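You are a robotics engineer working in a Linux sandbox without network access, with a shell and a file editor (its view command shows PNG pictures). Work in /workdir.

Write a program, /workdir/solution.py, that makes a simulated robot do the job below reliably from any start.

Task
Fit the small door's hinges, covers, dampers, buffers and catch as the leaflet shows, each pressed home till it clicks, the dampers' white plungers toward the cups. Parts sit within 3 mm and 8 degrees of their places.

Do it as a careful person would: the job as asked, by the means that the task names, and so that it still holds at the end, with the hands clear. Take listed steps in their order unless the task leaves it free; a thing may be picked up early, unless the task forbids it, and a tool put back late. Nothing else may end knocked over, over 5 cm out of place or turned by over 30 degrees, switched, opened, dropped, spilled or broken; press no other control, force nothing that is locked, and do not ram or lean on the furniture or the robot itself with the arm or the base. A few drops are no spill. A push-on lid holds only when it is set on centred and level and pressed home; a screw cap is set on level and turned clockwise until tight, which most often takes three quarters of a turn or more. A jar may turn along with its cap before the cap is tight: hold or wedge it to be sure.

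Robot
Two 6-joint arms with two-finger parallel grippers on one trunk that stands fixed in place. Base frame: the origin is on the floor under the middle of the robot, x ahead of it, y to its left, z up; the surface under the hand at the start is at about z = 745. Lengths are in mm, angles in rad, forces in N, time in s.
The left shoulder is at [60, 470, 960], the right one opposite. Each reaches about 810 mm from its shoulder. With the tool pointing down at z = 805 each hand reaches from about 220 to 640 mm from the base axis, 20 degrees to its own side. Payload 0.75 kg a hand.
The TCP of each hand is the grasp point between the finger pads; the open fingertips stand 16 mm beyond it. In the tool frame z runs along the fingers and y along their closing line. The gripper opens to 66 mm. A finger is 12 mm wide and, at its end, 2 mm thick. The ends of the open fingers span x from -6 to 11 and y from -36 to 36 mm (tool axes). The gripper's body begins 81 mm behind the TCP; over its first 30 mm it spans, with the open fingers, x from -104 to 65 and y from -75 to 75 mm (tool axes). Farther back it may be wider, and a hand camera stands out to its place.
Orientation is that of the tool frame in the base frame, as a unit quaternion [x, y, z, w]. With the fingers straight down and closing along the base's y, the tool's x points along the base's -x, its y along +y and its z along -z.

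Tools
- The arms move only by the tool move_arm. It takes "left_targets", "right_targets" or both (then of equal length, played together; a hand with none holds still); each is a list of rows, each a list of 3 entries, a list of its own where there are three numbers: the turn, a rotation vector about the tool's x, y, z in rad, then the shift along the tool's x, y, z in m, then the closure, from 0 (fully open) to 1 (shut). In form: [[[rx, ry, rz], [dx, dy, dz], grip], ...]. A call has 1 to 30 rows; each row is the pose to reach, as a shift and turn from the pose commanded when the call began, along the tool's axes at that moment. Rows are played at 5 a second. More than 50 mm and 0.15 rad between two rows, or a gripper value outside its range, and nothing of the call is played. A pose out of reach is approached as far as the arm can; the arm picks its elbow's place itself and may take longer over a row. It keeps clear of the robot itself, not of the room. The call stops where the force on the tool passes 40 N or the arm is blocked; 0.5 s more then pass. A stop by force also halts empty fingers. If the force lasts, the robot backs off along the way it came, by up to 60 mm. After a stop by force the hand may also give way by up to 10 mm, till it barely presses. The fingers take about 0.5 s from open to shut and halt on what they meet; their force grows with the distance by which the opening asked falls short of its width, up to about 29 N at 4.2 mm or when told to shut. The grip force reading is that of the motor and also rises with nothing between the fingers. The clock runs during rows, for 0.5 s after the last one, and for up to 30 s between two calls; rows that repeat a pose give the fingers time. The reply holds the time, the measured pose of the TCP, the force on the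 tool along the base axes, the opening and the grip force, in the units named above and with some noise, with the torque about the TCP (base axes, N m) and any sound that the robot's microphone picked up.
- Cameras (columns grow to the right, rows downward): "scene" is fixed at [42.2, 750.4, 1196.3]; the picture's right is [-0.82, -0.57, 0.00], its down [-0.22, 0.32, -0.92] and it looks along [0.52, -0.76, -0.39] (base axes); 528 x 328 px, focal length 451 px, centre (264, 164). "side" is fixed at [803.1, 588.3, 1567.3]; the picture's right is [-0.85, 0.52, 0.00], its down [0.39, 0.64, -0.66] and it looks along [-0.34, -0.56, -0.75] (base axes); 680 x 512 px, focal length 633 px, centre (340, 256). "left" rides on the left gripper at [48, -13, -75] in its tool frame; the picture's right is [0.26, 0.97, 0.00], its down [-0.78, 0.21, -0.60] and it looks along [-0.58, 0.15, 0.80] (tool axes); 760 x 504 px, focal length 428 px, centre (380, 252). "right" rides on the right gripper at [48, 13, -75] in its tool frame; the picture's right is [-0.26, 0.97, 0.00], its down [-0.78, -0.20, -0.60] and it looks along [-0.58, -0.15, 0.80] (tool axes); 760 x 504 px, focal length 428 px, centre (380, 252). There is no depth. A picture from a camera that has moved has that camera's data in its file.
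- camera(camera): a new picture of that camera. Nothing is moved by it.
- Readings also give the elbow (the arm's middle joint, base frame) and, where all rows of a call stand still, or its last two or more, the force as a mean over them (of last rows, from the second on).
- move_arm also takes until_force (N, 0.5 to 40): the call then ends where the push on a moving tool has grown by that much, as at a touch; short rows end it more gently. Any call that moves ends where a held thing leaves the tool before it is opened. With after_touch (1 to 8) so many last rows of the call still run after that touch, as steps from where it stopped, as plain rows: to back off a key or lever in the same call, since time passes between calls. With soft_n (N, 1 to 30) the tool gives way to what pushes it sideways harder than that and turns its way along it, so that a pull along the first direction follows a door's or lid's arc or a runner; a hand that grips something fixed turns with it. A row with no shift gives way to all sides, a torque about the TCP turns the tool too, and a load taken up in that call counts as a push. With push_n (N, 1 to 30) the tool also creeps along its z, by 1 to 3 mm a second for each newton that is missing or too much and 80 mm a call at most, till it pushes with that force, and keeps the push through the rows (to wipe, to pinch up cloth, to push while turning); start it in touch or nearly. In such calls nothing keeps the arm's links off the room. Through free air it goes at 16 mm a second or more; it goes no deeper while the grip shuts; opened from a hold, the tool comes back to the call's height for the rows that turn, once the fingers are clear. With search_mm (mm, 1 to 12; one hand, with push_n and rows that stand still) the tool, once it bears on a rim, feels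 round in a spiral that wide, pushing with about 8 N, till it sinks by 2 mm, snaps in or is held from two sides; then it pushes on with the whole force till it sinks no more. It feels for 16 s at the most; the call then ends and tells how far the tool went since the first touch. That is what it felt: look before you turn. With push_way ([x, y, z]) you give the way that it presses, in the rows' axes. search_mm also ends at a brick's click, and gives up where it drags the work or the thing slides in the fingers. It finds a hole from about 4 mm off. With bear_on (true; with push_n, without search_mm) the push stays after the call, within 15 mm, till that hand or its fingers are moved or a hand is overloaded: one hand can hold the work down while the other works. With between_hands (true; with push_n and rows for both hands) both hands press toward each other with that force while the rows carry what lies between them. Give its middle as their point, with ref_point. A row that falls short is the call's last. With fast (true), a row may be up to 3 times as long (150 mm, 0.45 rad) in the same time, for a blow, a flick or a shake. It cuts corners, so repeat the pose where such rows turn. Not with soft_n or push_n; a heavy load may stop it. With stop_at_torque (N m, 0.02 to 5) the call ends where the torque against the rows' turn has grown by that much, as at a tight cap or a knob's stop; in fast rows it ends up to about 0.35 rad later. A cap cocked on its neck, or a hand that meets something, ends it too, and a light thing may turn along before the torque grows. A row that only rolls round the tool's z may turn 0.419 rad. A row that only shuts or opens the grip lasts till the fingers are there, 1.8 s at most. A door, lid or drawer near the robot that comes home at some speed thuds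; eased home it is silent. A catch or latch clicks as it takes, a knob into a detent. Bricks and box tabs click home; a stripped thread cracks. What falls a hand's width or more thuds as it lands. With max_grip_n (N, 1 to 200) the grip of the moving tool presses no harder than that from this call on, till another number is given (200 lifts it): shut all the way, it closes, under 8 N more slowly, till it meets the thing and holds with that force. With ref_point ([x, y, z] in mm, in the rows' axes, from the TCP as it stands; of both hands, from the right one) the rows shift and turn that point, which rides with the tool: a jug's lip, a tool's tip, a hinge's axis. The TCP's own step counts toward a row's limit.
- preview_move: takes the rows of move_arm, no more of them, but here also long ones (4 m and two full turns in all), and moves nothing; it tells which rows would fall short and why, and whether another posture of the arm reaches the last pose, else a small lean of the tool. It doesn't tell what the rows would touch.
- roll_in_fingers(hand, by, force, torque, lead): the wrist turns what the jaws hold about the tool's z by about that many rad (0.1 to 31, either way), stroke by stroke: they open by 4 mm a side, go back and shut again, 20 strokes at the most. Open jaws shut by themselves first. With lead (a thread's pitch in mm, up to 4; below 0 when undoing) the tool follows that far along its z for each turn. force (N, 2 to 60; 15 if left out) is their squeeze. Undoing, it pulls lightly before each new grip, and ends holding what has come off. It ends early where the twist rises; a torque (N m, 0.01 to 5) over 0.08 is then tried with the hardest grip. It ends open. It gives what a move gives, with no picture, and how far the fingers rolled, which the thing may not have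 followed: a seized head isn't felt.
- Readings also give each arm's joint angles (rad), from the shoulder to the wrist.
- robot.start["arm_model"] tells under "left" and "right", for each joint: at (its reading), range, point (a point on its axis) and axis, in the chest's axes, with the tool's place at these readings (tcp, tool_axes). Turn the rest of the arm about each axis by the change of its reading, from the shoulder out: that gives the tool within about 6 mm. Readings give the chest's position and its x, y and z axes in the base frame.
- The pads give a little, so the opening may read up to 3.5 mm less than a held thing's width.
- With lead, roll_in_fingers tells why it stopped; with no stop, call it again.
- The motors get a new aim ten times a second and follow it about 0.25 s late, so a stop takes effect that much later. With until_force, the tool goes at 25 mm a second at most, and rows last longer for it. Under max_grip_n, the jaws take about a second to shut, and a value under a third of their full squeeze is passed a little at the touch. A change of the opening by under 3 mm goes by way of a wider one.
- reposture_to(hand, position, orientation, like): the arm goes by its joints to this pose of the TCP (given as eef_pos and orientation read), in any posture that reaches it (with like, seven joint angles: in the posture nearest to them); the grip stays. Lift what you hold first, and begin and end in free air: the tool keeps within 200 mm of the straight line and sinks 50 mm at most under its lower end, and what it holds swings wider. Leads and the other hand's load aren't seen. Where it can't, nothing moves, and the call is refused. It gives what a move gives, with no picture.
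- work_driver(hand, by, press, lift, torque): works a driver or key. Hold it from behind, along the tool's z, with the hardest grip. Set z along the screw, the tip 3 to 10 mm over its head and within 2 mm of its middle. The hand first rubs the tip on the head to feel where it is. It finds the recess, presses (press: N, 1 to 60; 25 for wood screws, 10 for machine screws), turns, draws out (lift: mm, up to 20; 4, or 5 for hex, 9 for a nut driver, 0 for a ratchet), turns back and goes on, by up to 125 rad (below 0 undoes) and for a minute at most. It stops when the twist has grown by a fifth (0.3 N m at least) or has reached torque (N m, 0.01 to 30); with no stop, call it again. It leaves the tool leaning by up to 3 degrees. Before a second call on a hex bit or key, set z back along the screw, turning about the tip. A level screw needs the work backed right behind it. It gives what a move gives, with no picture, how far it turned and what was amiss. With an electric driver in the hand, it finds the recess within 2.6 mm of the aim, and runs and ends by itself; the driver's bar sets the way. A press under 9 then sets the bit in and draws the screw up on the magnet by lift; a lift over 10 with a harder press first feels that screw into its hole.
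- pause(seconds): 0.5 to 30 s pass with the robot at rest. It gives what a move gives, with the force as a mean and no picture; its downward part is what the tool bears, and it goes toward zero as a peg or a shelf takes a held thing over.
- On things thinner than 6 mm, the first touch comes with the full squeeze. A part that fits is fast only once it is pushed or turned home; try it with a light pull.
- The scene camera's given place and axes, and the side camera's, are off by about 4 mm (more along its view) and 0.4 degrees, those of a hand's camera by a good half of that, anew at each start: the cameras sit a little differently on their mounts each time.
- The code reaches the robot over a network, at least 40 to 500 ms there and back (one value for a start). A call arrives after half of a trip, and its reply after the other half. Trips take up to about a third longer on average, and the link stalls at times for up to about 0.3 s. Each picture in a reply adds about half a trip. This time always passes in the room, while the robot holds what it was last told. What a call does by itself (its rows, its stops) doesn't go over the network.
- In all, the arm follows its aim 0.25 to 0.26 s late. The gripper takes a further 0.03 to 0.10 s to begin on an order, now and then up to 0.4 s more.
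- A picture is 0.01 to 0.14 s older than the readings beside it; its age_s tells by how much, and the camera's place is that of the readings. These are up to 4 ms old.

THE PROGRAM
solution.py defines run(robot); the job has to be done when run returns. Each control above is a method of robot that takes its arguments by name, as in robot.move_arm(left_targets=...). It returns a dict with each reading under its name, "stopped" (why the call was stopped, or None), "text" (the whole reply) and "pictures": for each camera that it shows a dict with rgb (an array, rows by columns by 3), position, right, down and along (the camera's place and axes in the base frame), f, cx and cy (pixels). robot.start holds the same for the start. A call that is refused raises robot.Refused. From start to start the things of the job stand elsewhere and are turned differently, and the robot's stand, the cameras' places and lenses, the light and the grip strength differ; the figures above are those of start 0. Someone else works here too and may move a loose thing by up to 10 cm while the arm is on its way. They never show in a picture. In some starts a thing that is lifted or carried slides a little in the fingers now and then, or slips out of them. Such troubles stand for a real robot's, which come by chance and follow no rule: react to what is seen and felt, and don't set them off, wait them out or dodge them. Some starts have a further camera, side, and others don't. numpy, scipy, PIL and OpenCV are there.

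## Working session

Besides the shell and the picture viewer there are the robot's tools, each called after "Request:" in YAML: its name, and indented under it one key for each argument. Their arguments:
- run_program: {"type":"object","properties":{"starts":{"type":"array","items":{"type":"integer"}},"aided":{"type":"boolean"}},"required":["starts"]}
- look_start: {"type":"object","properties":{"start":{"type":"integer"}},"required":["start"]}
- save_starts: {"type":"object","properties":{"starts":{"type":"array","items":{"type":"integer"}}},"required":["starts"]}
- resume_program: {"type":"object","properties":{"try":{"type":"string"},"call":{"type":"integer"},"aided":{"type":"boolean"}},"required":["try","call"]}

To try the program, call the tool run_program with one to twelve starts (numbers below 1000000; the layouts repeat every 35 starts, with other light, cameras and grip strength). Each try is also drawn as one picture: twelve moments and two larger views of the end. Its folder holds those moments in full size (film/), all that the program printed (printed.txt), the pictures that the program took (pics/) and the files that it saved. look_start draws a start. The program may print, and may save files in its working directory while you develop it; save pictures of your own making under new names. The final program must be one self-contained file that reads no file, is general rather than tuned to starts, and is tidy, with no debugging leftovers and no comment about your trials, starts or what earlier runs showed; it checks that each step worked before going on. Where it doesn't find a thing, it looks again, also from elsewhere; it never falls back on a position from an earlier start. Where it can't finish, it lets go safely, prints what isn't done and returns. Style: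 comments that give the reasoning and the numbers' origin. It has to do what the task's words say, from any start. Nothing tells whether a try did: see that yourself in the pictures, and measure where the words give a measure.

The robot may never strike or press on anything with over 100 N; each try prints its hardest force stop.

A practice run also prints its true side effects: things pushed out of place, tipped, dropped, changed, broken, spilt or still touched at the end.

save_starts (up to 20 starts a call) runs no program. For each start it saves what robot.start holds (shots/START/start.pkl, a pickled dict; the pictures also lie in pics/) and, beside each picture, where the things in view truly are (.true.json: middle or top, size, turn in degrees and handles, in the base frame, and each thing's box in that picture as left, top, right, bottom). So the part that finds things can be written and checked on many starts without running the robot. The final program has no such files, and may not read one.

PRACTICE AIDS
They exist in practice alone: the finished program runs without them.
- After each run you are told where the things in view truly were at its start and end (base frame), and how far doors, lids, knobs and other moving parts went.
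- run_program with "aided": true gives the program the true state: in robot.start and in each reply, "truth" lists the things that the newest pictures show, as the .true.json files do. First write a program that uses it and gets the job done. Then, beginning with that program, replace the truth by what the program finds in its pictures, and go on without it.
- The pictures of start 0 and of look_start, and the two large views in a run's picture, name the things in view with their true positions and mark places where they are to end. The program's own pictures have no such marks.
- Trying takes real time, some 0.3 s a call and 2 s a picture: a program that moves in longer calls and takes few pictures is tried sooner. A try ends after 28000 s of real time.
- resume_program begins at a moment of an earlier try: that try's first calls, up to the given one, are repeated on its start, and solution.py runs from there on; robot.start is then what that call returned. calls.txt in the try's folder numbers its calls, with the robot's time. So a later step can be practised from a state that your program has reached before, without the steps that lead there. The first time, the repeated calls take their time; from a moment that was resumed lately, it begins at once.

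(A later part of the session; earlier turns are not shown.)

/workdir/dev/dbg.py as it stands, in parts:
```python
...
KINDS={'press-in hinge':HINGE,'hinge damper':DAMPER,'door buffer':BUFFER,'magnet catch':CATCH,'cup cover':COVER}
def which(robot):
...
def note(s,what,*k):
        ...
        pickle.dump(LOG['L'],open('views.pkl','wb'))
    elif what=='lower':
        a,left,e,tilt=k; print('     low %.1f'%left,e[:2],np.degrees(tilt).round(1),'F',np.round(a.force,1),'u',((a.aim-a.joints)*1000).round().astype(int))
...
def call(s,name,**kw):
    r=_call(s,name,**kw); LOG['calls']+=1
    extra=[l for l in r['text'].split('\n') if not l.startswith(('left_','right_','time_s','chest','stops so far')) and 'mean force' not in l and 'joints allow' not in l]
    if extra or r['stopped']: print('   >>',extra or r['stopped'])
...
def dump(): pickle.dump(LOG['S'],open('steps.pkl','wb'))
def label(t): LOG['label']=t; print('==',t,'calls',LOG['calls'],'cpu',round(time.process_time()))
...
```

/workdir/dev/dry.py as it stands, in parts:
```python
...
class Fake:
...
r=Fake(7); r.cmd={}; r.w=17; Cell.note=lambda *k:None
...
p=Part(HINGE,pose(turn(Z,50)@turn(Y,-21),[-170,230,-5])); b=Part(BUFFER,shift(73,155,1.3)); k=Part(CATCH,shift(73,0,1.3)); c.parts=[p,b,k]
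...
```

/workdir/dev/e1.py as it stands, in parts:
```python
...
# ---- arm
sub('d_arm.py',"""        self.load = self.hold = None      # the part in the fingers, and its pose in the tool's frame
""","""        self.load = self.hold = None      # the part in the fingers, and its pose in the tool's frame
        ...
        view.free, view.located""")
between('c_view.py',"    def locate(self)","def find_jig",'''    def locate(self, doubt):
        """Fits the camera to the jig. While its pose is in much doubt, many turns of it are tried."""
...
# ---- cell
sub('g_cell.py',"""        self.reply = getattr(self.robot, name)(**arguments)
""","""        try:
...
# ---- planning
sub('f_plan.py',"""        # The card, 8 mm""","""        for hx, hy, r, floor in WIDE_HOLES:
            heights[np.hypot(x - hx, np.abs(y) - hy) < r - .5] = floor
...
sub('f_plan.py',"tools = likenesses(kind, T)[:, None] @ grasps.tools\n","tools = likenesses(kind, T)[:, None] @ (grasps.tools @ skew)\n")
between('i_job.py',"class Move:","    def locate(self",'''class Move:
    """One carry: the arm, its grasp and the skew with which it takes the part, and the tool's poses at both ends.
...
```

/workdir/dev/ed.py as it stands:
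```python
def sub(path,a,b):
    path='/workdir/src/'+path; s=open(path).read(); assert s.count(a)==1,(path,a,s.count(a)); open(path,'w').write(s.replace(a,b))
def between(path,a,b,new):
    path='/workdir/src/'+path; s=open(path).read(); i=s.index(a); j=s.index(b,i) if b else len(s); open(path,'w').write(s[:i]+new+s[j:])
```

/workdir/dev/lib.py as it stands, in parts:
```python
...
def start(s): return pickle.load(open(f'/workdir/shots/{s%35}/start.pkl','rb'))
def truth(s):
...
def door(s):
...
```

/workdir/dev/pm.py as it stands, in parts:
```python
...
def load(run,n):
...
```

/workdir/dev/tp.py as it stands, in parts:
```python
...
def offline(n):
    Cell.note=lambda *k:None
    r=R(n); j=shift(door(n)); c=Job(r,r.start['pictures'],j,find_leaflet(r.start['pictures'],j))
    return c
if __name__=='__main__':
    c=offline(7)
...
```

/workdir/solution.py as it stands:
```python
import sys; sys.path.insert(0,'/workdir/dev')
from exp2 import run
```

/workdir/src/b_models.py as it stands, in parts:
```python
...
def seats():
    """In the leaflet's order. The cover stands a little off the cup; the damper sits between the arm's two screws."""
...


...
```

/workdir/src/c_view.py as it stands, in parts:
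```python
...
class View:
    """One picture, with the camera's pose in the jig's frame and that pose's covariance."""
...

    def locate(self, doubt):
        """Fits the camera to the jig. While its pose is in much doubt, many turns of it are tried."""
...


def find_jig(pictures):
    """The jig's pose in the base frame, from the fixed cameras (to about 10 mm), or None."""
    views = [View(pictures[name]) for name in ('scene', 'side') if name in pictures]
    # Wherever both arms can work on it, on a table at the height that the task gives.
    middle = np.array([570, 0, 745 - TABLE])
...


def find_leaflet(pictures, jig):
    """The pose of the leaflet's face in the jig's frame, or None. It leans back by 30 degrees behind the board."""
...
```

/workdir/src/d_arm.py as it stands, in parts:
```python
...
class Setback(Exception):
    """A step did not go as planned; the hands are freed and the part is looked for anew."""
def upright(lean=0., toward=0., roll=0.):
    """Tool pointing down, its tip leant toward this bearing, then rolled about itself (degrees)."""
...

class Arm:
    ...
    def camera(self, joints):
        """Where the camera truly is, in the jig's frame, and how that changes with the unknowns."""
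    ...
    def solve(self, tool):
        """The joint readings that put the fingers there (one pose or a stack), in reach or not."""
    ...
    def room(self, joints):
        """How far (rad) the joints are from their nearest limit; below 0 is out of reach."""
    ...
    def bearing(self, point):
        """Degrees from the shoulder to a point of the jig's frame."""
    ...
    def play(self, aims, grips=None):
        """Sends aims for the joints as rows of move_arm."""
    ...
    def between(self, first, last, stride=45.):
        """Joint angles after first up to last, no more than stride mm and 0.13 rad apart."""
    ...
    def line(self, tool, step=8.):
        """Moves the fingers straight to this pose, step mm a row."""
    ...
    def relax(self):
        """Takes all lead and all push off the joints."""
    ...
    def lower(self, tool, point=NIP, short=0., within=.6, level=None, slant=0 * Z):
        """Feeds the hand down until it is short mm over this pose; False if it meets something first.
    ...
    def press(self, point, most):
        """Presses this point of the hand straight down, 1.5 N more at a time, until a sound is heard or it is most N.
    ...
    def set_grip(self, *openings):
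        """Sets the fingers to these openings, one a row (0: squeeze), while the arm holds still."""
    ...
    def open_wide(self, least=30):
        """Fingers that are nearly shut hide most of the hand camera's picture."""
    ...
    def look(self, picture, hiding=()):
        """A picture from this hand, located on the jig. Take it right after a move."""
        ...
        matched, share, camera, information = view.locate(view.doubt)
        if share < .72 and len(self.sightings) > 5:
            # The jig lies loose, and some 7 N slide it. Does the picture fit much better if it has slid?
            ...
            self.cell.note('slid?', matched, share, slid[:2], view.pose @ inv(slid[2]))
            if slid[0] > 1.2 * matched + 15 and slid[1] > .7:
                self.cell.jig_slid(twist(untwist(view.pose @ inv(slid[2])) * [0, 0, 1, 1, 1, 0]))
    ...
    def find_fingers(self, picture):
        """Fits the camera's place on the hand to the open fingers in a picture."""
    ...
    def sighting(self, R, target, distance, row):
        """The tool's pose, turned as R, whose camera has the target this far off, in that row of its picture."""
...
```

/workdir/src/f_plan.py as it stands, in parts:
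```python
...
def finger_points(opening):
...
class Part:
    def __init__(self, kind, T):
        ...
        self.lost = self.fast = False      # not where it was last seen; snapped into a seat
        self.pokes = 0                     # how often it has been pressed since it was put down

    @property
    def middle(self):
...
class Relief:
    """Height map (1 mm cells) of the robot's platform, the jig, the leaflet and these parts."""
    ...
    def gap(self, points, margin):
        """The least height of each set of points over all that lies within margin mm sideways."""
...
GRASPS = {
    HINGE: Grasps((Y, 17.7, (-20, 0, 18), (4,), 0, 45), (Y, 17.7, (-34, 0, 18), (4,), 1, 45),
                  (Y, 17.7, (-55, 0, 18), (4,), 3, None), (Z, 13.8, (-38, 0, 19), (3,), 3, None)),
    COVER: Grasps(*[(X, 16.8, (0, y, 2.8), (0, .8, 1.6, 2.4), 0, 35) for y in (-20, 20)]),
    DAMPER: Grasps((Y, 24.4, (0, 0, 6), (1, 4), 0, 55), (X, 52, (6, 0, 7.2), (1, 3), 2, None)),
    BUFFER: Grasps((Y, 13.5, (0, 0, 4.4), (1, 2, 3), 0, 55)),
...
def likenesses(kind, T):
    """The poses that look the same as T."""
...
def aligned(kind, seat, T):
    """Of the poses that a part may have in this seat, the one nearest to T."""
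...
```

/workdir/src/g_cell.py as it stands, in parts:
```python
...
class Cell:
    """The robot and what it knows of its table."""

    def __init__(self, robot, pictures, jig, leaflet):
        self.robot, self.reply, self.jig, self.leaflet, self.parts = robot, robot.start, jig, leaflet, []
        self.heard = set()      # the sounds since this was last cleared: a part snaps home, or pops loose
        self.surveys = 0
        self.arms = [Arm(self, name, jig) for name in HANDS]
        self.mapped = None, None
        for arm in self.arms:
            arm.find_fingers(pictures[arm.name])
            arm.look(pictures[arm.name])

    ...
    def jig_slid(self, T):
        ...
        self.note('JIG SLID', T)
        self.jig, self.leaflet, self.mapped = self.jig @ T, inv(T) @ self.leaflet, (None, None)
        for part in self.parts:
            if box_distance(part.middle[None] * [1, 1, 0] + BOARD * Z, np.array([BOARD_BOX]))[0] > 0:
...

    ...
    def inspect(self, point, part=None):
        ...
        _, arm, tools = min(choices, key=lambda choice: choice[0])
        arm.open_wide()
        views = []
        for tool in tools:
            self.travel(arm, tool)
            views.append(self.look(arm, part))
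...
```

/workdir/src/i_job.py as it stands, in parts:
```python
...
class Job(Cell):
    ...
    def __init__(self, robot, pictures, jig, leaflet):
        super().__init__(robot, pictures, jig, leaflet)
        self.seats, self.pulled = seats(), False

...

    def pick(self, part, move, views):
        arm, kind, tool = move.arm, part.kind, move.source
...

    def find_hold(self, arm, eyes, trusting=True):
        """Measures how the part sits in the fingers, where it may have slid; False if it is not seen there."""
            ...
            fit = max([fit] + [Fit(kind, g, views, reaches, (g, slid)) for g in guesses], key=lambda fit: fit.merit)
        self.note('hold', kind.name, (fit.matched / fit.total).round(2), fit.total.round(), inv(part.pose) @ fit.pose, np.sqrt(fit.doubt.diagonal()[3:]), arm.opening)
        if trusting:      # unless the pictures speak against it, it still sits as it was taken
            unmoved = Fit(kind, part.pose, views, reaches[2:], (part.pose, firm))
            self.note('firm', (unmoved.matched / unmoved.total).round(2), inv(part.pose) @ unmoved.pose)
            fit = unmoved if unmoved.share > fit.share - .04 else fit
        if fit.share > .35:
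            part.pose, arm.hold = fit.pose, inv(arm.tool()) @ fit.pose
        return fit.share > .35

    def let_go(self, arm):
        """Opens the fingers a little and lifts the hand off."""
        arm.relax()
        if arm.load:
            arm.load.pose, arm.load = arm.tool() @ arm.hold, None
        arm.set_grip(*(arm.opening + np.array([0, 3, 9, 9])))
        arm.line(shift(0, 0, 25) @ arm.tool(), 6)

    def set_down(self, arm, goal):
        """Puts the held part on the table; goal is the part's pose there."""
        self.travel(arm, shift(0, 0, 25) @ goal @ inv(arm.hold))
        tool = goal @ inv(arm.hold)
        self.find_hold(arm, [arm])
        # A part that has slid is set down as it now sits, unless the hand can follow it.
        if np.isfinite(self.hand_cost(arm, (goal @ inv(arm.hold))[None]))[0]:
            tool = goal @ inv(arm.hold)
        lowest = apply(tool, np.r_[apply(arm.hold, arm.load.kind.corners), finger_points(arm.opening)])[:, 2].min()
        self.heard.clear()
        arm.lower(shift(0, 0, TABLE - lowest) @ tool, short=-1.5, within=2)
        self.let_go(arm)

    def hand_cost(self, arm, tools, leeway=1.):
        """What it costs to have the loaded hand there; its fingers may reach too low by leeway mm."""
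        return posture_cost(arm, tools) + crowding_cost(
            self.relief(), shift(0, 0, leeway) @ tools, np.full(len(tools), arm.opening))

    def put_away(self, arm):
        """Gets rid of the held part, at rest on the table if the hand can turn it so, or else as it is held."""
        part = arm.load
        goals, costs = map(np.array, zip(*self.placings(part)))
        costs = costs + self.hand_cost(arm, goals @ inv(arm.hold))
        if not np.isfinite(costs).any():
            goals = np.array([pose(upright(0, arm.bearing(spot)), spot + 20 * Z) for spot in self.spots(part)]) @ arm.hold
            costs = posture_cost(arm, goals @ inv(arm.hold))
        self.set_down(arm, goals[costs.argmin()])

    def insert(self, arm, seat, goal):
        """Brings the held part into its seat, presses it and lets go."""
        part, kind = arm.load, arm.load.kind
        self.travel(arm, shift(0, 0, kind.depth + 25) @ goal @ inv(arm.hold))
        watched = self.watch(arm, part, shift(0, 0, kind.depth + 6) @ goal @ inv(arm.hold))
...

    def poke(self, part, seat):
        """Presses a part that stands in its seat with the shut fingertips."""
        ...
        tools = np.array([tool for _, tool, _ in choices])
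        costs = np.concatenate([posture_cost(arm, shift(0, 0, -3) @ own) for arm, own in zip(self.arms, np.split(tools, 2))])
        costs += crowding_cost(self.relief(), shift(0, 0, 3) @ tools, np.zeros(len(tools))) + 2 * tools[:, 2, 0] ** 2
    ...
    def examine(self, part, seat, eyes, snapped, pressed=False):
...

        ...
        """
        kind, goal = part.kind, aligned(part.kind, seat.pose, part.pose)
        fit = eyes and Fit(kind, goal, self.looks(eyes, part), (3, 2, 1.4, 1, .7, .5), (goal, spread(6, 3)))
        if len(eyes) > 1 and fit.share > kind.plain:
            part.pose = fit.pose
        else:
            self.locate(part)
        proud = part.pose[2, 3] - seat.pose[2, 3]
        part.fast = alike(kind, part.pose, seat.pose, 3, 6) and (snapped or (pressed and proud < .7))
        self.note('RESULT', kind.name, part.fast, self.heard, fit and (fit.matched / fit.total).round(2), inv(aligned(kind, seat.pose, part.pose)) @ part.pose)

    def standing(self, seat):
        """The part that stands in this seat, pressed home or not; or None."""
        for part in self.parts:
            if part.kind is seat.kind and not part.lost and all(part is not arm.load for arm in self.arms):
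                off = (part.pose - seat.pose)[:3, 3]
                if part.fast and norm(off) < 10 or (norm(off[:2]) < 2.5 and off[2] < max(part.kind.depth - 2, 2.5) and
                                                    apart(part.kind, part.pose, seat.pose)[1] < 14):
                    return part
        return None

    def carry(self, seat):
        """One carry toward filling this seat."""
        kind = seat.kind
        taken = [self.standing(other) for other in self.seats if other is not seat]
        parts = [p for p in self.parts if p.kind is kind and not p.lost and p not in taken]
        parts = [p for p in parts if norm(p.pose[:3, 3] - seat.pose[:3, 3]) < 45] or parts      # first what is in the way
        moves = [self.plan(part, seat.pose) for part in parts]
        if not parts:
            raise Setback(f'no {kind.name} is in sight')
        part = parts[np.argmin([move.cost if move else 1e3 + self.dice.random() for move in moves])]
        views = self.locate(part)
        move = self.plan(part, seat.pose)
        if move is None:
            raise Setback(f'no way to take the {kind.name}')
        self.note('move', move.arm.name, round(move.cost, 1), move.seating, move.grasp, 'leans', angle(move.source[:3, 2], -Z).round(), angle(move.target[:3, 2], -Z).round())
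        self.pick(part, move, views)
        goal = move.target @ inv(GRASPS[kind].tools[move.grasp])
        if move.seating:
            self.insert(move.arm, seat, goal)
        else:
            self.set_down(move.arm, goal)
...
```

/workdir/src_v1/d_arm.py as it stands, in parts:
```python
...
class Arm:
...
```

```bash
cd /workdir/dev; cat > e2.py <<'E'
from ed import *
sub('d_arm.py',"""        if share < .72 and len(self.sightings) > 5:""","""        if (share < .72 or self.cell.shaken) and len(self.sightings) > 5:""")
sub('d_arm.py',"""            if slid[0] > 1.2 * matched + 15 and slid[1] > .7:""","""            if slid[0] > (70 if self.cell.shaken else 1.2 * matched + 15) and slid[1] > .7:""")
sub('g_cell.py',"""        self.surveys = 0
""","""        self.shaken = False     # the jig is known to have slid, but not exactly how far
        self.surveys, self.dice = 0, np.random.default_rng(0)
""")
sub('g_cell.py',"""        self.jig, self.leaflet, self.mapped = self.jig @ T, inv(T) @ self.leaflet, (None, None)
""","""        self.jig, self.leaflet = self.jig @ T, inv(T) @ self.leaflet
        self.mapped, self.shaken = (None, None), False
""")
sub('g_cell.py','''    """The robot and what it knows of its table."""
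''','''    """The robot and what it knows of its table."""

    # Where each hand's camera looks in a survey: x, distance from the middle line, and the hand's roll.
    SURVEY = ((-120, 80, 30), (-120, 200, 30), (-60, 300, 30), (-40, 360, 0), (-60, 400, -30), (-160, 240, -30))
''')
open('/workdir/src/g_cell.py','a').write('''
    def survey(self, wanted):
        """Looks over the whole table for those of the wanted kinds (one entry a part) that are not known.

        Each later survey looks from other places, and also where a part was last seen.
        """
        targets = np.array([(x, side * y, -side * roll) for side in (1, -1) for x, y, roll in self.SURVEY] + [
            (*part.middle[:2], roll) for part in self.parts if part.lost for roll in (-40, 40)], float)
        targets += self.dice.normal(size=targets.shape) * [50, 40, 15] * min(self.surveys / 2, 1)
        self.surveys += 1
        self.parts, views = [part for part in self.parts if not part.lost], []
        for arm in self.arms:
            self.park(self.other(arm))
            arm.open_wide(66)
            for x, y, roll in targets[targets[:, 1] * arm.side > 0]:
                point = np.array([x, y, TABLE + 6])
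                tools = np.array([arm.sighting(upright(lean, arm.bearing(point), roll), point, 360, 215)
                                  for lean in range(-20, 51, 10)])
                good = (arm.room(arm.solve(tools)) > .03) & (self.headroom(arm, tools) > 22)
                if good.any():
                    self.travel(arm, tools[good.argmax()])
                    views.append(self.look(arm))
        survey = Survey(views, Relief(self.jig, self.leaflet, []), self.leaflet)
        for part in self.parts:
            survey.explain(part.kind, part.pose)
        for kind in DAMPER, HINGE, COVER, CATCH, BUFFER:      # the plainest and largest first
            missing = wanted.count(kind) - sum(part.kind is kind for part in self.parts)
            if missing:
                self.parts += [Part(kind, T) for T in survey.find(kind, missing)]
        self.note('survey', [(p.kind.name, p.middle.round().tolist()) for p in self.parts])
''')
between('i_job.py',"    def pick(self","    def find_hold",'''    def shut(self, arm, width, over=2.):
        """Shuts the fingers gently on something this wide; False if they end otherwise. The pads give by up to 3.5 mm."""
        arm.set_grip(*(width + np.array([4, 1, -2, -5, -5])), 0, 0)
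        self.note('closed', arm.opening, width)
        return -4.5 < arm.opening - width < over

    def pick(self, part, move, views):
        arm, kind, tool = move.arm, part.kind, move.source
        width, relief = GRASPS[kind].widths[move.grasp], self.relief(part)
        spare = next((s for s in (14, 10, 7) if relief.gap(apply(tool, finger_points(width + s)), 2) > .7), 5)
        # The fingers come down along the part's sides, which need not be upright.
        across = (tool @ inv(move.skew))[:3, 1]
        slant = across * [1, 1, 0] * across[2] / (across[2] ** 2 - 1)
        arm.tried.append(tool)
        arm.set_grip(width + spare)
        self.travel(arm, shift(30 * Z + 20 * slant) @ tool)
        # A last look: someone may have moved it meanwhile.
        fit = Fit(kind, part.pose, views + [self.look(arm, part)], (1.4, 1, .5))
        self.note('last look', fit.matched.round(), fit.total.round(), inv(part.pose) @ fit.pose)
        if fit.matched[-1] < .35 * fit.total[-1] - 3:
            raise Setback(f'the {kind.name} has moved')
        tool, part.pose = fit.pose @ inv(part.pose) @ tool, fit.pose
        self.heard.clear()
        arrived = arm.lower(tool, within=min(.15 * spare, 1.2), level=.8, slant=slant)
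        if not arrived and (arm.tool() - tool)[2, 3] > 2.5:
            raise Setback(f'the fingers met something over the {kind.name}')
        arm.relax()
        arm.lower(tool, within=1.2, level=1., slant=slant)
        if not self.shut(arm, width, 2 + 15 * norm(rotvec(move.skew[:3, :3]))):
            raise Setback(f'the fingers missed the {kind.name}')
        # The fingers have centred the part between them, whatever their own error was.
        error = inv(arm.tool()) @ tool
        arm.load, arm.hold = part, shift(error[:3, 3] * [1, 0, 1]) @ inv(GRASPS[kind].tools[move.grasp])
        part.pokes, part.fast = 0, False
        arm.line(shift(0, 0, 15) @ arm.tool(), 5)
        self.check_grip(arm)

''')
sub('i_job.py',"""        if fit.share > .35:
            part.pose, arm.hold = fit.pose, inv(arm.tool()) @ fit.pose
        return fit.share > .35
""","""        seen = fit.share > kind.plain - .2
        if seen:
            part.pose, arm.hold = fit.pose, inv(arm.tool()) @ fit.pose
        return seen
""")
sub('i_job.py',"(fit.matched / fit.total).round(2), fit.total.round(), inv(part.pose)","(fit.matched / (fit.total + 1e-9)).round(2), fit.total.round(), inv(part.pose)")
sub('i_job.py',"(unmoved.matched / unmoved.total)","(unmoved.matched / (unmoved.total + 1e-9))")
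between('i_job.py',"    def let_go(self","    def poke(self",'''    def let_go(self, arm):
        """Opens the fingers a little and lifts the hand off. Any move before they are open could pull a part out."""
        if arm.load:
            arm.load.pose, arm.load = arm.tool() @ arm.hold, None
        arm.set_grip(*(arm.opening + np.array([0, 3, 9, 9])))
        arm.relax()
        arm.line(shift(0, 0, 25) @ arm.tool(), 6)

    def hand_cost(self, arm, tools, leeway=1., least=.02):
        """What it costs to have the loaded hand there; its fingers may reach too low by leeway mm."""
        return posture_cost(arm, tools, least) + crowding_cost(
            self.relief(), shift(0, 0, leeway) @ tools, np.full(len(tools), arm.opening - 2))

    def grounded(self, arm, tools):
        """These poses, raised or lowered till the held part or a fingertip is on the table."""
        points = np.r_[apply(arm.hold, arm.load.kind.corners), finger_points(arm.opening)]
        tools = tools.copy()
        tools[..., 2, 3] += TABLE - apply(tools, points)[..., 2].min(-1)
        return tools

    def set_down(self, arm, tool):
        """Puts the held part on the table, with the hand at about this pose."""
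        goal = tool @ arm.hold
        self.travel(arm, shift(0, 0, 25) @ tool)
        self.find_hold(arm, [arm])
        # A part that has slid is set down as it now sits, unless the hand can follow it.
        following = self.grounded(arm, goal @ inv(arm.hold))
        tool = following if np.isfinite(self.hand_cost(arm, following[None]))[0] else self.grounded(arm, tool)
        self.heard.clear()
        arm.lower(tool, short=-1.5, within=2)
        self.let_go(arm)

    def put_away(self, arm):
        """Sets the held part down on a free spot, as nearly upright as the hand can turn it."""
        tools = self.grounded(arm, np.array([
            pose(upright(lean, toward, roll), spot) for spot in self.spots(arm.load) for lean in range(0, 51, 10)
            for toward in range(0, 360, 30) for roll in range(0, 360, 30)]))
        tilts = np.arccos(np.clip((tools @ arm.hold)[:, 2] @ np.r_[arm.load.kind.rests[0], 0], -1, 1))
        costs = posture_cost(arm, tools, .05) + 4 * tilts
        best = np.argsort(costs)[:1500]
        costs = self.hand_cost(arm, tools[best], least=.05) + 4 * tilts[best]
        if not np.isfinite(costs).any():
            raise Setback('no place to set it down')
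        arm.tried.append(tools[best[costs.argmin()]])
        self.set_down(arm, arm.tried[-1])

    def aim_at(self, arm, seat):
        """The tool's pose that has the held part in its seat. At the end of its reach it may be a few degrees off."""
        kind = arm.load.kind
        goal = aligned(kind, seat.pose, arm.tool() @ arm.hold)
        tilts = np.array([(0, 0, 0)] + [way * size for size in (2, 4) for way in circle(0, 0, 0, 1, 8)])
        tools = np.array([goal @ pose(rot(np.radians(tilt))) @ inv(arm.hold) for tilt in tilts])
        costs = self.hand_cost(arm, tools, max(kind.depth / 2, 1.5), .002) + 2 * norm(tilts)
        if not np.isfinite(costs).any():
            raise Setback(f'the {kind.name} has slid too far in the fingers')
        return tools[costs.argmin()]

    def insert(self, arm, seat, tool, width):
        """Brings the held part into its seat, presses it and lets go."""
        part, kind = arm.load, arm.load.kind
        tip, clip = -kind.depth * Z, kind in (COVER, DAMPER)
        arm.tried.append(tool)
        self.travel(arm, shift(0, 0, kind.depth + 25) @ tool)
        watched = self.watch(arm, part, shift(0, 0, kind.depth + 6) @ tool)
        eyes = [arm] + [self.other(arm)] * watched
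        self.heard.clear()
        arm.lower(tool, short=kind.depth + 7, within=2)
        # A miss may come from an error in the measuring, so later attempts aim a little beside it.
        # A cover or a damper straddles the hinge with under 1 mm to spare sideways.
        nudges = [0 * Y, Y, -Y, 1.8 * Y, -1.8 * Y, 0 * Y] if clip else [0 * X, 0 * X, .8 * X, -.8 * X, .8 * Y, -.8 * Y]
        for attempt, nudge in enumerate(nudges):
            for turned in (False, True):
                arm.relax()
                if not (self.find_hold(arm, eyes, attempt == 0) and -3 < arm.opening - width < .8):
                    raise Setback(f'the {kind.name} does not sit squarely in the fingers')
                tool = shift(nudge) @ self.aim_at(arm, seat)
                if turned or norm(rotvec(tool[:3, :3].T @ arm.tool()[:3, :3])) < .06:
                    break
                arm.line(shift(0, 0, kind.depth + 9) @ tool)      # turn first, and measure anew
            point = apply(arm.hold, tip)

            def entered():
                return kind.depth + seat.pose[2, 3] - (arm.tool() @ arm.hold)[2, 3]

            # Only the chamfers, about 1 mm wide, guide it in. On the rim it is not pressed: it would swing.
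            self.heard.clear()
            if arm.lower(tool, point, kind.depth + 1, .35):
                arm.lower(tool, point, max(kind.depth - 3.5, 0), .5)
            if entered() > 3 and kind.depth > 5:
                arm.lower(tool, point, 1.5, 1.5)
            elif entered() > .8:
                arm.press(point, 6)
            inside = entered() > min(3.5, kind.depth - 2.5)
            if inside:
                arm.press(point, self.PUSH)
            self.note('inserted', kind.name, attempt, inside, self.heard, inv(aligned(kind, seat.pose, part.pose)) @ arm.tool() @ arm.hold)
            # What stands in a hole can be let go of and poked; a cover or a damper might shift.
            if self.heard or (inside and (not clip or attempt == len(nudges) - 1)):
                break
            arm.relax()
            arm.line(shift(0, 0, kind.depth + 8) @ tool, 5)
        else:
            raise Setback(f'the {kind.name} does not enter')
        self.let_go(arm)
        self.examine(part, seat, eyes, self.heard == {'snap'})

''')
sub('i_job.py',"""        arm.open_wide()
        self.travel(arm, shift(0, 0, 25) @ tool)
        self.look(arm)
        arm.set_grip(0, 0)""","""        arm.tried.append(tool)
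        arm.open_wide()
        self.travel(arm, shift(0, 0, 25) @ tool)
        self.look(arm)
        arm.set_grip(0, 0)""")
sub('i_job.py',"posture_cost(arm, shift(0, 0, -3) @ own) for arm, own in zip(self.arms, np.split(tools, 2))])",
"posture_cost(arm, shift(0, 0, -2) @ own, .005)\n                                for arm, own in zip(self.arms, np.split(tools, 2))])")
between('i_job.py',"        kind, goal = part.kind, aligned(part.kind, seat.pose, part.pose)",None,'''        kind, goal = part.kind, aligned(part.kind, seat.pose, part.pose)

        def seated(views):
            return Fit(kind, goal, views, (3, 2, 1.4, 1, .7, .5), (goal, spread(6, 3)))

        fit = seated(self.looks(eyes, part)) if len(eyes) > 1 else None
        if fit is None or fit.share < kind.plain:
            views = self.inspect(apply(goal, kind.middle), part)
            fit = seated(views)
            if fit.share < kind.plain - .08:
                self.note('not seated?', round(fit.share, 2), inv(goal) @ fit.pose)
                fit = self.refit(part, views)
        part.pose = fit.pose
        proud = part.pose[2, 3] - seat.pose[2, 3]
        part.fast = alike(kind, part.pose, seat.pose, 3, 6) and (snapped or (pressed and proud < .7))
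        self.note('RESULT', kind.name, part.fast, self.heard, (fit.matched / (fit.total + 1e-9)).round(2), inv(aligned(kind, seat.pose, part.pose)) @ part.pose)

    def standing(self, seat):
        """The part that stands in this seat, pressed home or not; or None."""
        for part in self.parts:
            if part.kind is seat.kind and not part.lost and all(part is not arm.load for arm in self.arms):
                off = (part.pose - seat.pose)[:3, 3]
                if part.fast and norm(off) < 10 or (norm(off[:2]) < 2.5 and off[2] < max(part.kind.depth - 2, 2.5) and
                                                    apart(part.kind, part.pose, seat.pose)[1] < 14):
                    return part
        return None

    def pull_nearer(self, seat):
        """Slides the jig 30 mm toward the nearer arm if this seat is at the very end of its reach.

        The hand takes the post at that end of the board and pulls straight away from the jig's middle.
        """
        grasps = GRASPS[seat.kind]
        tools = likenesses(seat.kind, seat.pose)[:, None] @ grasps.tools[grasps.seating > 0]
        rooms = [arm.room(arm.solve(tools[tools[..., 2, 2] < -.6])).max() for arm in self.arms]
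        self.note('room', np.round(rooms, 3))
        if self.pulled or max(rooms) > self.ELBOW_ROOM:
            return
        arm = self.arms[np.argmax(rooms)]
        post, width = np.array([-139.9, arm.side * 245, -5]), 16.
        tools = np.array([pose(R, post - R @ NIP) for R in (upright(lean) for lean in range(-30, 31, 10))])
        costs = posture_cost(arm, tools) + crowding_cost(self.relief(), tools, np.full(len(tools), width + 6))
        if not np.isfinite(costs).any():
            return
        tool, way = tools[costs.argmin()], unit((post - [-25, 0, 0]) * [1, 1, 0])
        arm.set_grip(width + 10)
        self.travel(arm, shift(0, 0, 30) @ tool)
        self.look(arm)
        self.heard.clear()
        if not (arm.lower(tool, within=1, level=2) and self.shut(arm, width)):
            raise Setback('the fingers missed the post')
        tool, first, self.pulled = arm.tool(), arm.joints, True
        for far in range(4, 60, 4):      # the soft joints trail by some 10 mm under this load
            joints = arm.solve(shift(far * way) @ tool)
            arm.play([joints + arm.DRAG * np.clip((joints - first) / .002, -1, 1)] * 2)
            self.note('pull', far, (arm.tool() - tool)[:3, 3], arm.force)
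            if (arm.tool() - tool)[:3, 3] @ way > 27:
                break
        arm.relax()
        self.jig_slid(shift((arm.tool() - tool)[:3, 3] * [1, 1, 0]))
        self.let_go(arm)
        self.shaken = True
        self.inspect(post + [70, 0, 0])

    def loose(self, seat):
        """The parts that stand in no other seat than this."""
        taken = [self.standing(other) for other in self.seats if other is not seat]
        return [part for part in self.parts if not part.lost and part not in taken]

    def carry(self, seat):
        """One carry toward filling this seat."""
        kind = seat.kind
        self.pull_nearer(seat)
        # First comes what is in the way, or could not be taken any more once the seat is filled.
        outline = apply(seat.pose, kind.skin[::40])[:, None, :2]
        near = [p for p in self.loose(seat) if norm(outline - apply(p.pose, p.kind.skin[::40])[:, :2]).min() < 15]
        strays = [p for p in near if p.kind is not kind and p.shifts < 2]
        parts = strays[:1] or [p for p in near if p.kind is kind] or [p for p in self.loose(seat) if p.kind is kind]
        if not parts:
            raise Setback(f'no {kind.name} is in sight')
        place = next(s for s in self.undone() if s.kind is strays[0].kind).pose if strays else seat.pose
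        moves = [self.plan(part, place) for part in parts * (len(parts) > 1)]
        part = parts[np.argmin([move.cost if move else 1e3 + self.dice.random() for move in moves] or 0)]
        part.shifts += bool(strays)
        views = self.inspect(part.middle, part)
        part.pose = self.refit(part, views).pose
        move = self.plan(part, place, bool(strays))
        if move is None:
            raise Setback(f'no way to take the {part.kind.name}')
        self.note('move', part.kind.name, move.arm.name, round(move.cost, 1), move.seating, move.grasp, 'skew', np.degrees(rotvec(move.skew[:3, :3])).round(), 'leans', angle(move.source[:3, 2], -Z).round(), move.target is not None and angle(move.target[:3, 2], -Z).round())
        self.pick(part, move, views)
        if move.target is None:
            return self.put_away(move.arm)
        grasps = GRASPS[part.kind]
        tool = move.target @ inv(move.arm.hold @ grasps.tools[move.grasp])
        if move.seating:
            self.insert(move.arm, seat, tool, grasps.widths[move.grasp])
        else:
            self.set_down(move.arm, tool)

    def free_hands(self):
        """After a setback: what is still held is put away, and the hands are lifted clear."""
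        for arm in self.arms:
            try:
                self.check_grip(arm)
                if arm.load:
                    self.put_away(arm)
            except Setback as setback:
                self.note('in free_hands', setback)
                if arm.load:      # down as far as it goes, wherever that is
                    self.heard.clear()
                    arm.lower(shift(0, 0, -self.headroom(arm, arm.tool())) @ arm.tool(), within=3)
            if arm.load or arm.grip > .95:
                self.let_go(arm)

    def fill(self, seat):
        """One step toward having a part home in this seat."""
        self.free_hands()
        wanted = [each.kind for each in self.seats]
        if any(part.lost for part in self.parts) or all(part.kind is not seat.kind for part in self.loose(seat)):
            self.survey(wanted)
            if len(self.parts) < len(wanted):
                self.survey(wanted)
        part = self.standing(seat)
        if part and part.pokes < 2:
            self.poke(part, seat)
        else:
            self.carry(seat)

    def undone(self):
        return [seat for seat in self.seats if not getattr(self.standing(seat), 'fast', False)]

    def attempt(self, step, *arguments):
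        """Takes a step; False if it ends in a setback."""
        try:
            step(*arguments)
        except (Setback, np.linalg.LinAlgError) as setback:
            print('setback:', setback)
            return False
        return True

    def withdraw(self):
        self.free_hands()
        for arm in self.arms:
            self.park(arm)

    def work(self):
        """Fills the seats in their order, and stops at one that will not be filled."""
        while self.undone() and self.undone()[0].tries < self.PATIENCE:
            seat = self.undone()[0]
            seat.tries += 1
            self.note('step', seat)
            self.attempt(self.fill, seat)
        for _ in range(3):
            if self.attempt(self.withdraw):
                break


def run(robot):
    pictures = robot.start['pictures']
    fixed = [name for name in ('scene', 'side') if name in pictures]
    views = [View(pictures[name]) for name in fixed]
    # If the first pictures do not show the jig and its leaflet: new ones, and then the hands' cameras too.
    for again in (fixed, fixed + list(HANDS), []):
        jig = find_jig(views)
        leaflet = None if jig is None else find_leaflet(views, jig)
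        if leaflet is not None:
            break
        views = [View(robot.camera(camera=name)['pictures'][name]) for name in again]
    else:
        return print('Nothing is done: the jig and its leaflet are not in sight.')
    job = Job(robot, jig, leaflet)
    job.work()
    undone = ', '.join(seat.name for seat in job.undone())
    print(f'Not done: {undone}.' if undone else 'All parts are home.')
''')
between('i_job.py',"    def locate(self","    def shut(",'''    def refit(self, part, views):
        """The best fit of a part near where it was last seen."""
        kind = part.kind
        fit = Fit(kind, part.pose, views, (2, 2, 1.4, 1, .7, .5))
        if fit.share < kind.plain + .1 or kind.axial:
            fit = max(fit, search(kind, views, part.middle, .5 * kind.radius + 6) or fit, key=lambda fit: fit.merit)
        self.note('located', kind.name, round(fit.share, 2), fit.matched.round(), np.round(apart(kind, fit.pose, part.pose), 1), fit.pose)
        if fit.share < kind.plain - .15:
            part.lost = True
            raise Setback(f'the {kind.name} is not where it was')
        return fit

''')
sub('i_job.py',"""    def __init__(self, robot, pictures, jig, leaflet):
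        super().__init__(robot, pictures, jig, leaflet)
""","""    ELBOW_ROOM = .06      # rad that the joints should have left at a seat: pressing takes about that of the shoulder
    PATIENCE = 16         # steps for one seat; turning a part over takes three

    def __init__(self, robot, jig, leaflet):
        super().__init__(robot, jig, leaflet)
""")
sub('g_cell.py',"def __init__(self, robot, pictures, jig, leaflet):","def __init__(self, robot, jig, leaflet):")
sub('g_cell.py',"""            arm.find_fingers(pictures[arm.name])
            arm.look(pictures[arm.name])""","""            arm.find_fingers(robot.start['pictures'][arm.name])
            arm.look(robot.start['pictures'][arm.name])""")
sub('f_plan.py',"""        self.pokes = 0                     # how often it has been pressed since it was put down
""","""        self.pokes = 0                     # how often it has been pressed since it was put down
        self.shifts = 0                    # how often it was to be moved out of another part's way
""")
sub('c_view.py',"def find_jig(pictures):","def find_jig(views):")
sub('c_view.py',"""    views = [View(pictures[name]) for name in ('scene', 'side') if name in pictures]
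    # Wherever""","""    # Wherever""")
sub('c_view.py',"def find_leaflet(pictures, jig):","def find_leaflet(views, jig):")
sub('c_view.py',"""    views = [View(pictures[name]) for name in ('scene', 'side') if name in pictures]
""","")
E
python3 e2.py; python3 - <<'E'
s=open('/workdir/dev/tp.py').read()
s=s.replace("c=Job(r,r.start['pictures'],j,find_leaflet(r.start['pictures'],j))","P=r.start['pictures']; c=Job(r,j,find_leaflet([View(P[n]) for n in ('scene','side') if n in P],j))")
s=s[:s.index("if __name__")]
open('/workdir/dev/tp.py','w').write(s)
s=open('/workdir/dev/dbg.py').read()
s=s.replace("    elif what=='lower':","    elif what=='step': label(f'{k[0].name[4:]} {k[0].tries}'); dump()\n    elif what=='lower':")
open('/workdir/dev/dbg.py','w').write(s)
E
cat > t6.py <<'E'
from tp import *
seen=set()
for n in range(35):
    D=tuple(door(n)[:2].round())
    c=offline(n) if D not in seen else None
    if not c: continue
    seen.add(D); 
    for a in c.arms: a.errors[:]=0; a.local=np.eye(4)
    o=[]
    for seat in c.seats:
        g=GRASPS[seat.kind]; tools=likenesses(seat.kind,seat.pose)[:,None]@g.tools[g.seating>0]
        o.append(max(a.room(a.solve(tools[tools[...,2,2]<-.6])).max() for a in c.arms))
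    print([m for m in range(35) if tuple(door(m)[:2].round())==D],D,np.array(o))
E
OMP_NUM_THREADS=1 python3 t6.py
```

```text
[0, 32] (np.float64(603.0), np.float64(-70.0)) [0.36 0.57 0.23 0.43 0.42 0.6  0.12 0.29 0.1 ]
[1, 3, 7, 9, 10, 12, 15, 16, 17, 21, 23, 25, 26, 27, 31, 34] (np.float64(553.0), np.float64(-20.0)) [0.53 0.58 0.45 0.5  0.58 0.61 0.29 0.34 0.12]
[2, 4, 6, 11, 13, 14, 29] (np.float64(553.0), np.float64(-70.0)) [0.45 0.6  0.39 0.56 0.5  0.65 0.25 0.38 0.21]
[5, 22] (np.float64(553.0), np.float64(-120.0)) [0.36 0.65 0.33 0.61 0.42 0.71 0.16 0.43 0.29]
[8, 30] (np.float64(603.0), np.float64(-20.0)) [ 0.47  0.5   0.32  0.37  0.52  0.56  0.19  0.24 -0.1 ]
[18] (np.float64(553.0), np.float64(80.0)) [0.63 0.42 0.58 0.36 0.69 0.47 0.4  0.22 0.24]
[19, 28] (np.float64(553.0), np.float64(30.0)) [0.58 0.51 0.51 0.43 0.64 0.56 0.36 0.29 0.15]
[20, 33] (np.float64(603.0), np.float64(80.0)) [0.76 0.33 0.69 0.21 0.8  0.43 0.49 0.09 0.27]
[24] (np.float64(603.0), np.float64(30.0)) [ 0.52  0.45  0.38  0.3   0.57  0.5   0.24  0.18 -0.04]
```

```bash
cd /workdir/dev; cat > exp5.py <<'E'
from dbg import *
import dbg
def run(robot):
    sys.stdout=open('log.txt','w',1)
    P=robot.start['pictures']; V=[View(P[n]) for n in ('scene','side') if n in P]; j=find_jig(V)
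    c=Job(robot,j,find_leaflet(V,j)); s=which(robot); D=door(s); print('layout',s); label('survey')
    c.survey([t.kind for t in c.seats])
    T=[(KINDS[t['name']],np.array(t['centre'])-D) for t in truth(s) if t['name'] in KINDS]
    print('ERR',[round(min(norm(p.middle-m) for k,m in T if k is p.kind),1) for p in c.parts])
    pickle.dump([(p.kind.name,p.pose,0) for p in c.parts],open(f'/workdir/dev/poses_21_{s}.pkl','wb'))
E
cat > full.py <<'E'
from dbg import *
import lib
_run=run
def run(robot):
    sys.stdout=open('log.txt','w',1); print('layout',which(robot))
    try: _run(robot)
    finally: dump(); label('end')
E
sed -i 's/\[a-y\]_/[a-z]_/' lib.py
echo "import sys; sys.path.insert(0,'/workdir/dev'); from exp5 import run" > ../solution.py; cat dry.py
```

```text
# dry run of the Job's code paths with a fake robot
from tp import *
class Fake:
    class Refused(Exception): pass
    def __init__(s,n): s.start=start(n); s.r=dict(s.start); s.r['stopped']=None; s.r['text']=''
    def move_arm(s,**k):
        (h,rows),=k.items(); h=h[:-8]; a=[a for a in c.arms if a.name==h][0]
        T=s.cmd.setdefault(h,a.chain(a.aim-a.SAG)[0])@twist(np.r_[rows[-1][0],np.array(rows[-1][1])*1000]); s.cmd[h]=T
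        q=a.inverse(T)+a.SAG; q=np.clip(a.joints,q-a.DRAG,q+a.DRAG); T=a.chain(q)[0]; v=rotvec(T[:3,:3]); t=norm(v)
        s.r=dict(s.r); s.r[h+'_eef_pos']=T[:3,3].tolist(); s.r[h+'_orientation']=[*(unit(v)*np.sin(t/2)),np.cos(t/2)]; s.r[h+'_opening']=max(66*(1-rows[-1][2]),s.w); s.r[h+'_force']=[0,0,0]; return s.r
    def camera(s,camera): return dict(text='',pictures={camera:s.start['pictures'][camera]})
r=Fake(7); r.cmd={}; r.w=17; Cell.note=lambda *k:None
c=Job(r,shift(door(7)))
def lk(arm,picture,hiding=()):
    v=View(picture); v.pose=arm.camera(arm.joints)[0]; return v
Arm.look=lk
for a in c.arms: c.park(a)
p=Part(HINGE,pose(turn(Z,50)@turn(Y,-21),[-170,230,-5])); b=Part(BUFFER,shift(73,155,1.3)); k=Part(CATCH,shift(73,0,1.3)); c.parts=[p,b,k]
c.locate=lambda part:c.inspect(part.middle,part)
c.find_hold=lambda *k:True
class F2(Fit):
    def __init__(s,kind,first,views,*k): s.pose=first; s.share=1; s.matched=s.total=np.ones(2)
import lib; lib.Fit=F2; Job.pick.__globals__['Fit']=F2
Cell.note=lambda s,w,*k: w not in('lower','press') and print(w,[x for x in k if np.ndim(x)<2])
c.fill(c.seats[0]); print(c.standing(c.seats[0]))
r.w=0
c.fill(c.seats[0]); c.fill(c.seats[6]); c.fill(c.seats[8])
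r.w=17; a=c.arms[0]; a.load=p; a.hold=inv(GRASPS[HINGE].tools[73]); c.free_hands(); print(p.pose)
```

```bash
cd /workdir/dev; python3 - <<'E'
s=open('dry.py').read()
s=s[:s.index("r=Fake(7)")]+'''r=Fake(8); r.cmd={}; r.w=17; Cell.note=lambda *k:None
j=shift(door(8)); c=Job(r,j,find_leaflet([View(r.start['pictures']['scene'])],j))
def lk(arm,picture,hiding=()):
    v=View(picture); v.pose=arm.camera(arm.joints)[0]; return v
Arm.look=lk
Cell.note=lambda s,w,*k: w not in('lower','press') and print(w,[x for x in k if np.ndim(x)<2] if w not in('survey','step') else '')
c.survey([]+[t.kind for t in c.seats][:0])if 0 else None
p=Part(HINGE,pose(turn(Z,50)@turn(Y,-21),[-170,230,-5])); b=Part(BUFFER,shift(-138,110,-11)); k=Part(CATCH,shift(0,400,-21)); c.parts=[p,b,k]
c.find_hold=lambda *k:True
class F2(Fit):
    def __init__(s,kind,first,views,*k): s.pose=first; s.share=1; s.matched=s.total=np.ones(2); s.merit=1
G=Job.pick.__globals__; G['Fit']=F2; G['search']=lambda *k:None
r.w=12.5; c.fill(c.seats[0]); print(b.pose)
r.w=17; c.fill(c.seats[0]); print(c.standing(c.seats[0]))
r.w=0; c.fill(c.seats[0])
r.w=15; c.pull_nearer(c.seats[8]); r.w=19.5; c.fill(c.seats[8])
r.w=17; a=c.arms[0]; a.load=p; a.hold=inv(GRASPS[HINGE].tools[73]); t=time.time(); c.free_hands(); print(p.pose,time.time()-t)
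c.parts=[p]; p.lost=True; c.survey([t.kind for t in c.seats]); c.withdraw()
'''
open('dry.py','w').write(s)
E
OMP_NUM_THREADS=1 python3 dry.py 2>&1 | tail -50 | cut -c1-200
```

```text
   >> ['']
   >> ['']
   >> ['']
   >> ['']
   >> ['']
   >> ['']
   >> ['']
   >> ['']
   >> ['']
   >> ['']
   >> ['']
   >> ['']
   >> ['']
   >> ['']
   >> ['']
   >> ['']
   >> ['']
   >> ['']
   >> ['']
   >> ['']
   >> ['']
   >> ['']
   >> ['']
   >> ['']
   >> ['']
[[  -0.94    0.      0.34 -267.07]
 [  -0.     -1.      0.    440.02]
 [   0.34    0.      0.94  -15.82]
 [   0.      0.      0.      1.  ]] 0.46936655044555664
   >> ['']
   >> ['']
   >> ['']
   >> ['']
   >> ['']
   >> ['']
   >> ['']
   >> ['']
   >> ['']
   >> ['']
   >> ['']
   >> ['']
   >> ['']
   >> ['']
   >> ['']
   >> ['']
   >> ['']
   >> ['']
   >> ['']
survey 
   >> ['']
```

```bash
cd /workdir/dev; sed -i "s/and 'joints allow' not in l\]/and 'joints allow' not in l and l]/" dbg.py; OMP_NUM_THREADS=1 python3 dry.py 2>&1 | grep -v '^pull' | tail -40 | cut -c1-200
```

```text
room [array([ 0.47, -0.33])]
located ['buffer', 1, array([1., 1.]), array([0., 0.])]
move ['buffer', 'left', np.float64(10.4), False, np.int64(215), 'skew', array([0., 0., 0.]), 'leans', np.float64(5.0), np.float64(5.0)]
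last look [array([1., 1.]), array([1., 1.])]
closed [12.5, np.float64(13.5)]
[[   0.01   -1.     -0.   -114.97]
 [   1.      0.01    0.    460.03]
 [  -0.     -0.      1.    -24.66]
 [   0.      0.      0.      1.  ]]
room [array([ 0.47, -0.33])]
located ['hinge', 1, array([1., 1.]), array([0., 0.])]
move ['hinge', 'left', np.float64(0.7), True, np.int64(71), 'skew', array([0., 0., 0.]), 'leans', np.float64(26.0), np.float64(5.0)]
last look [array([1., 1.]), array([1., 1.])]
closed [17, np.float64(17.7)]
inserted ['hinge', 0, np.True_, set()]
RESULT ['hinge', False, set(), array([1., 1.])]
<lib.Part object at 0x7f8ea3920ec0>
poke ['left', np.float64(15.0), array([ 7.97,  0.78, 15.  ]), np.float64(0.3892372065994554)]
poked [set(), array([ -2.06,   1.46, -15.84]), [0, 0, 0]]
RESULT ['hinge', False, set(), array([1., 1.])]
room [array([-0.33, -0.12])]
closed [15, 16.0]
JIG SLID []
room [array([-0.33,  0.07])]
located ['catch', 1, array([1., 1.]), array([0., 0.])]
move ['catch', 'left', np.float64(11.4), False, np.int64(185), 'skew', array([0., 0., 0.]), 'leans', np.float64(30.0), np.float64(31.0)]
last look [array([1., 1.]), array([1., 1.])]
closed [19.5, np.float64(20.5)]
[[  -0.94    0.      0.34 -267.07]
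 [  -0.     -1.      0.    440.02]
 [   0.34    0.      0.94  -15.82]
 [   0.      0.      0.      1.  ]] 0.4295172691345215
survey 
```

```bash
cd /workdir/dev; cat > e3.py <<'E'
from ed import *
sub('i_job.py','''        """Slides the jig 30 mm toward the nearer arm if this seat is at the very end of its reach.

        The hand takes the post at that end of the board and pulls straight away from the jig's middle.
''','''        """Slides the jig a little toward the nearer arm if this seat is at the very end of its reach.

        The hand takes the post at that end of the board and pulls straight away from the jig's middle.
        Each mm frees 0.006 rad. The jig may end 50 mm from where it was; 38 leave room for the error.
''')
sub('i_job.py',"""        if self.pulled or max(rooms) > self.ELBOW_ROOM:
            return
""","""        wanted = min((2 * self.ELBOW_ROOM - max(rooms)) / .006, 38 - norm((self.jig - self.first_jig)[:2, 3]))
        if max(rooms) > self.ELBOW_ROOM or wanted < 8:
            return
""")
sub('i_job.py',"tool, first, self.pulled = arm.tool(), arm.joints, True","tool, first = arm.tool(), arm.joints")
sub('i_job.py',"@ way > 27:","@ way > wanted - 2:")
sub('i_job.py',"self.seats, self.pulled = seats(), False","self.seats, self.first_jig = seats(), jig")
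E
python3 e3.py
```

```text
(no output)
```

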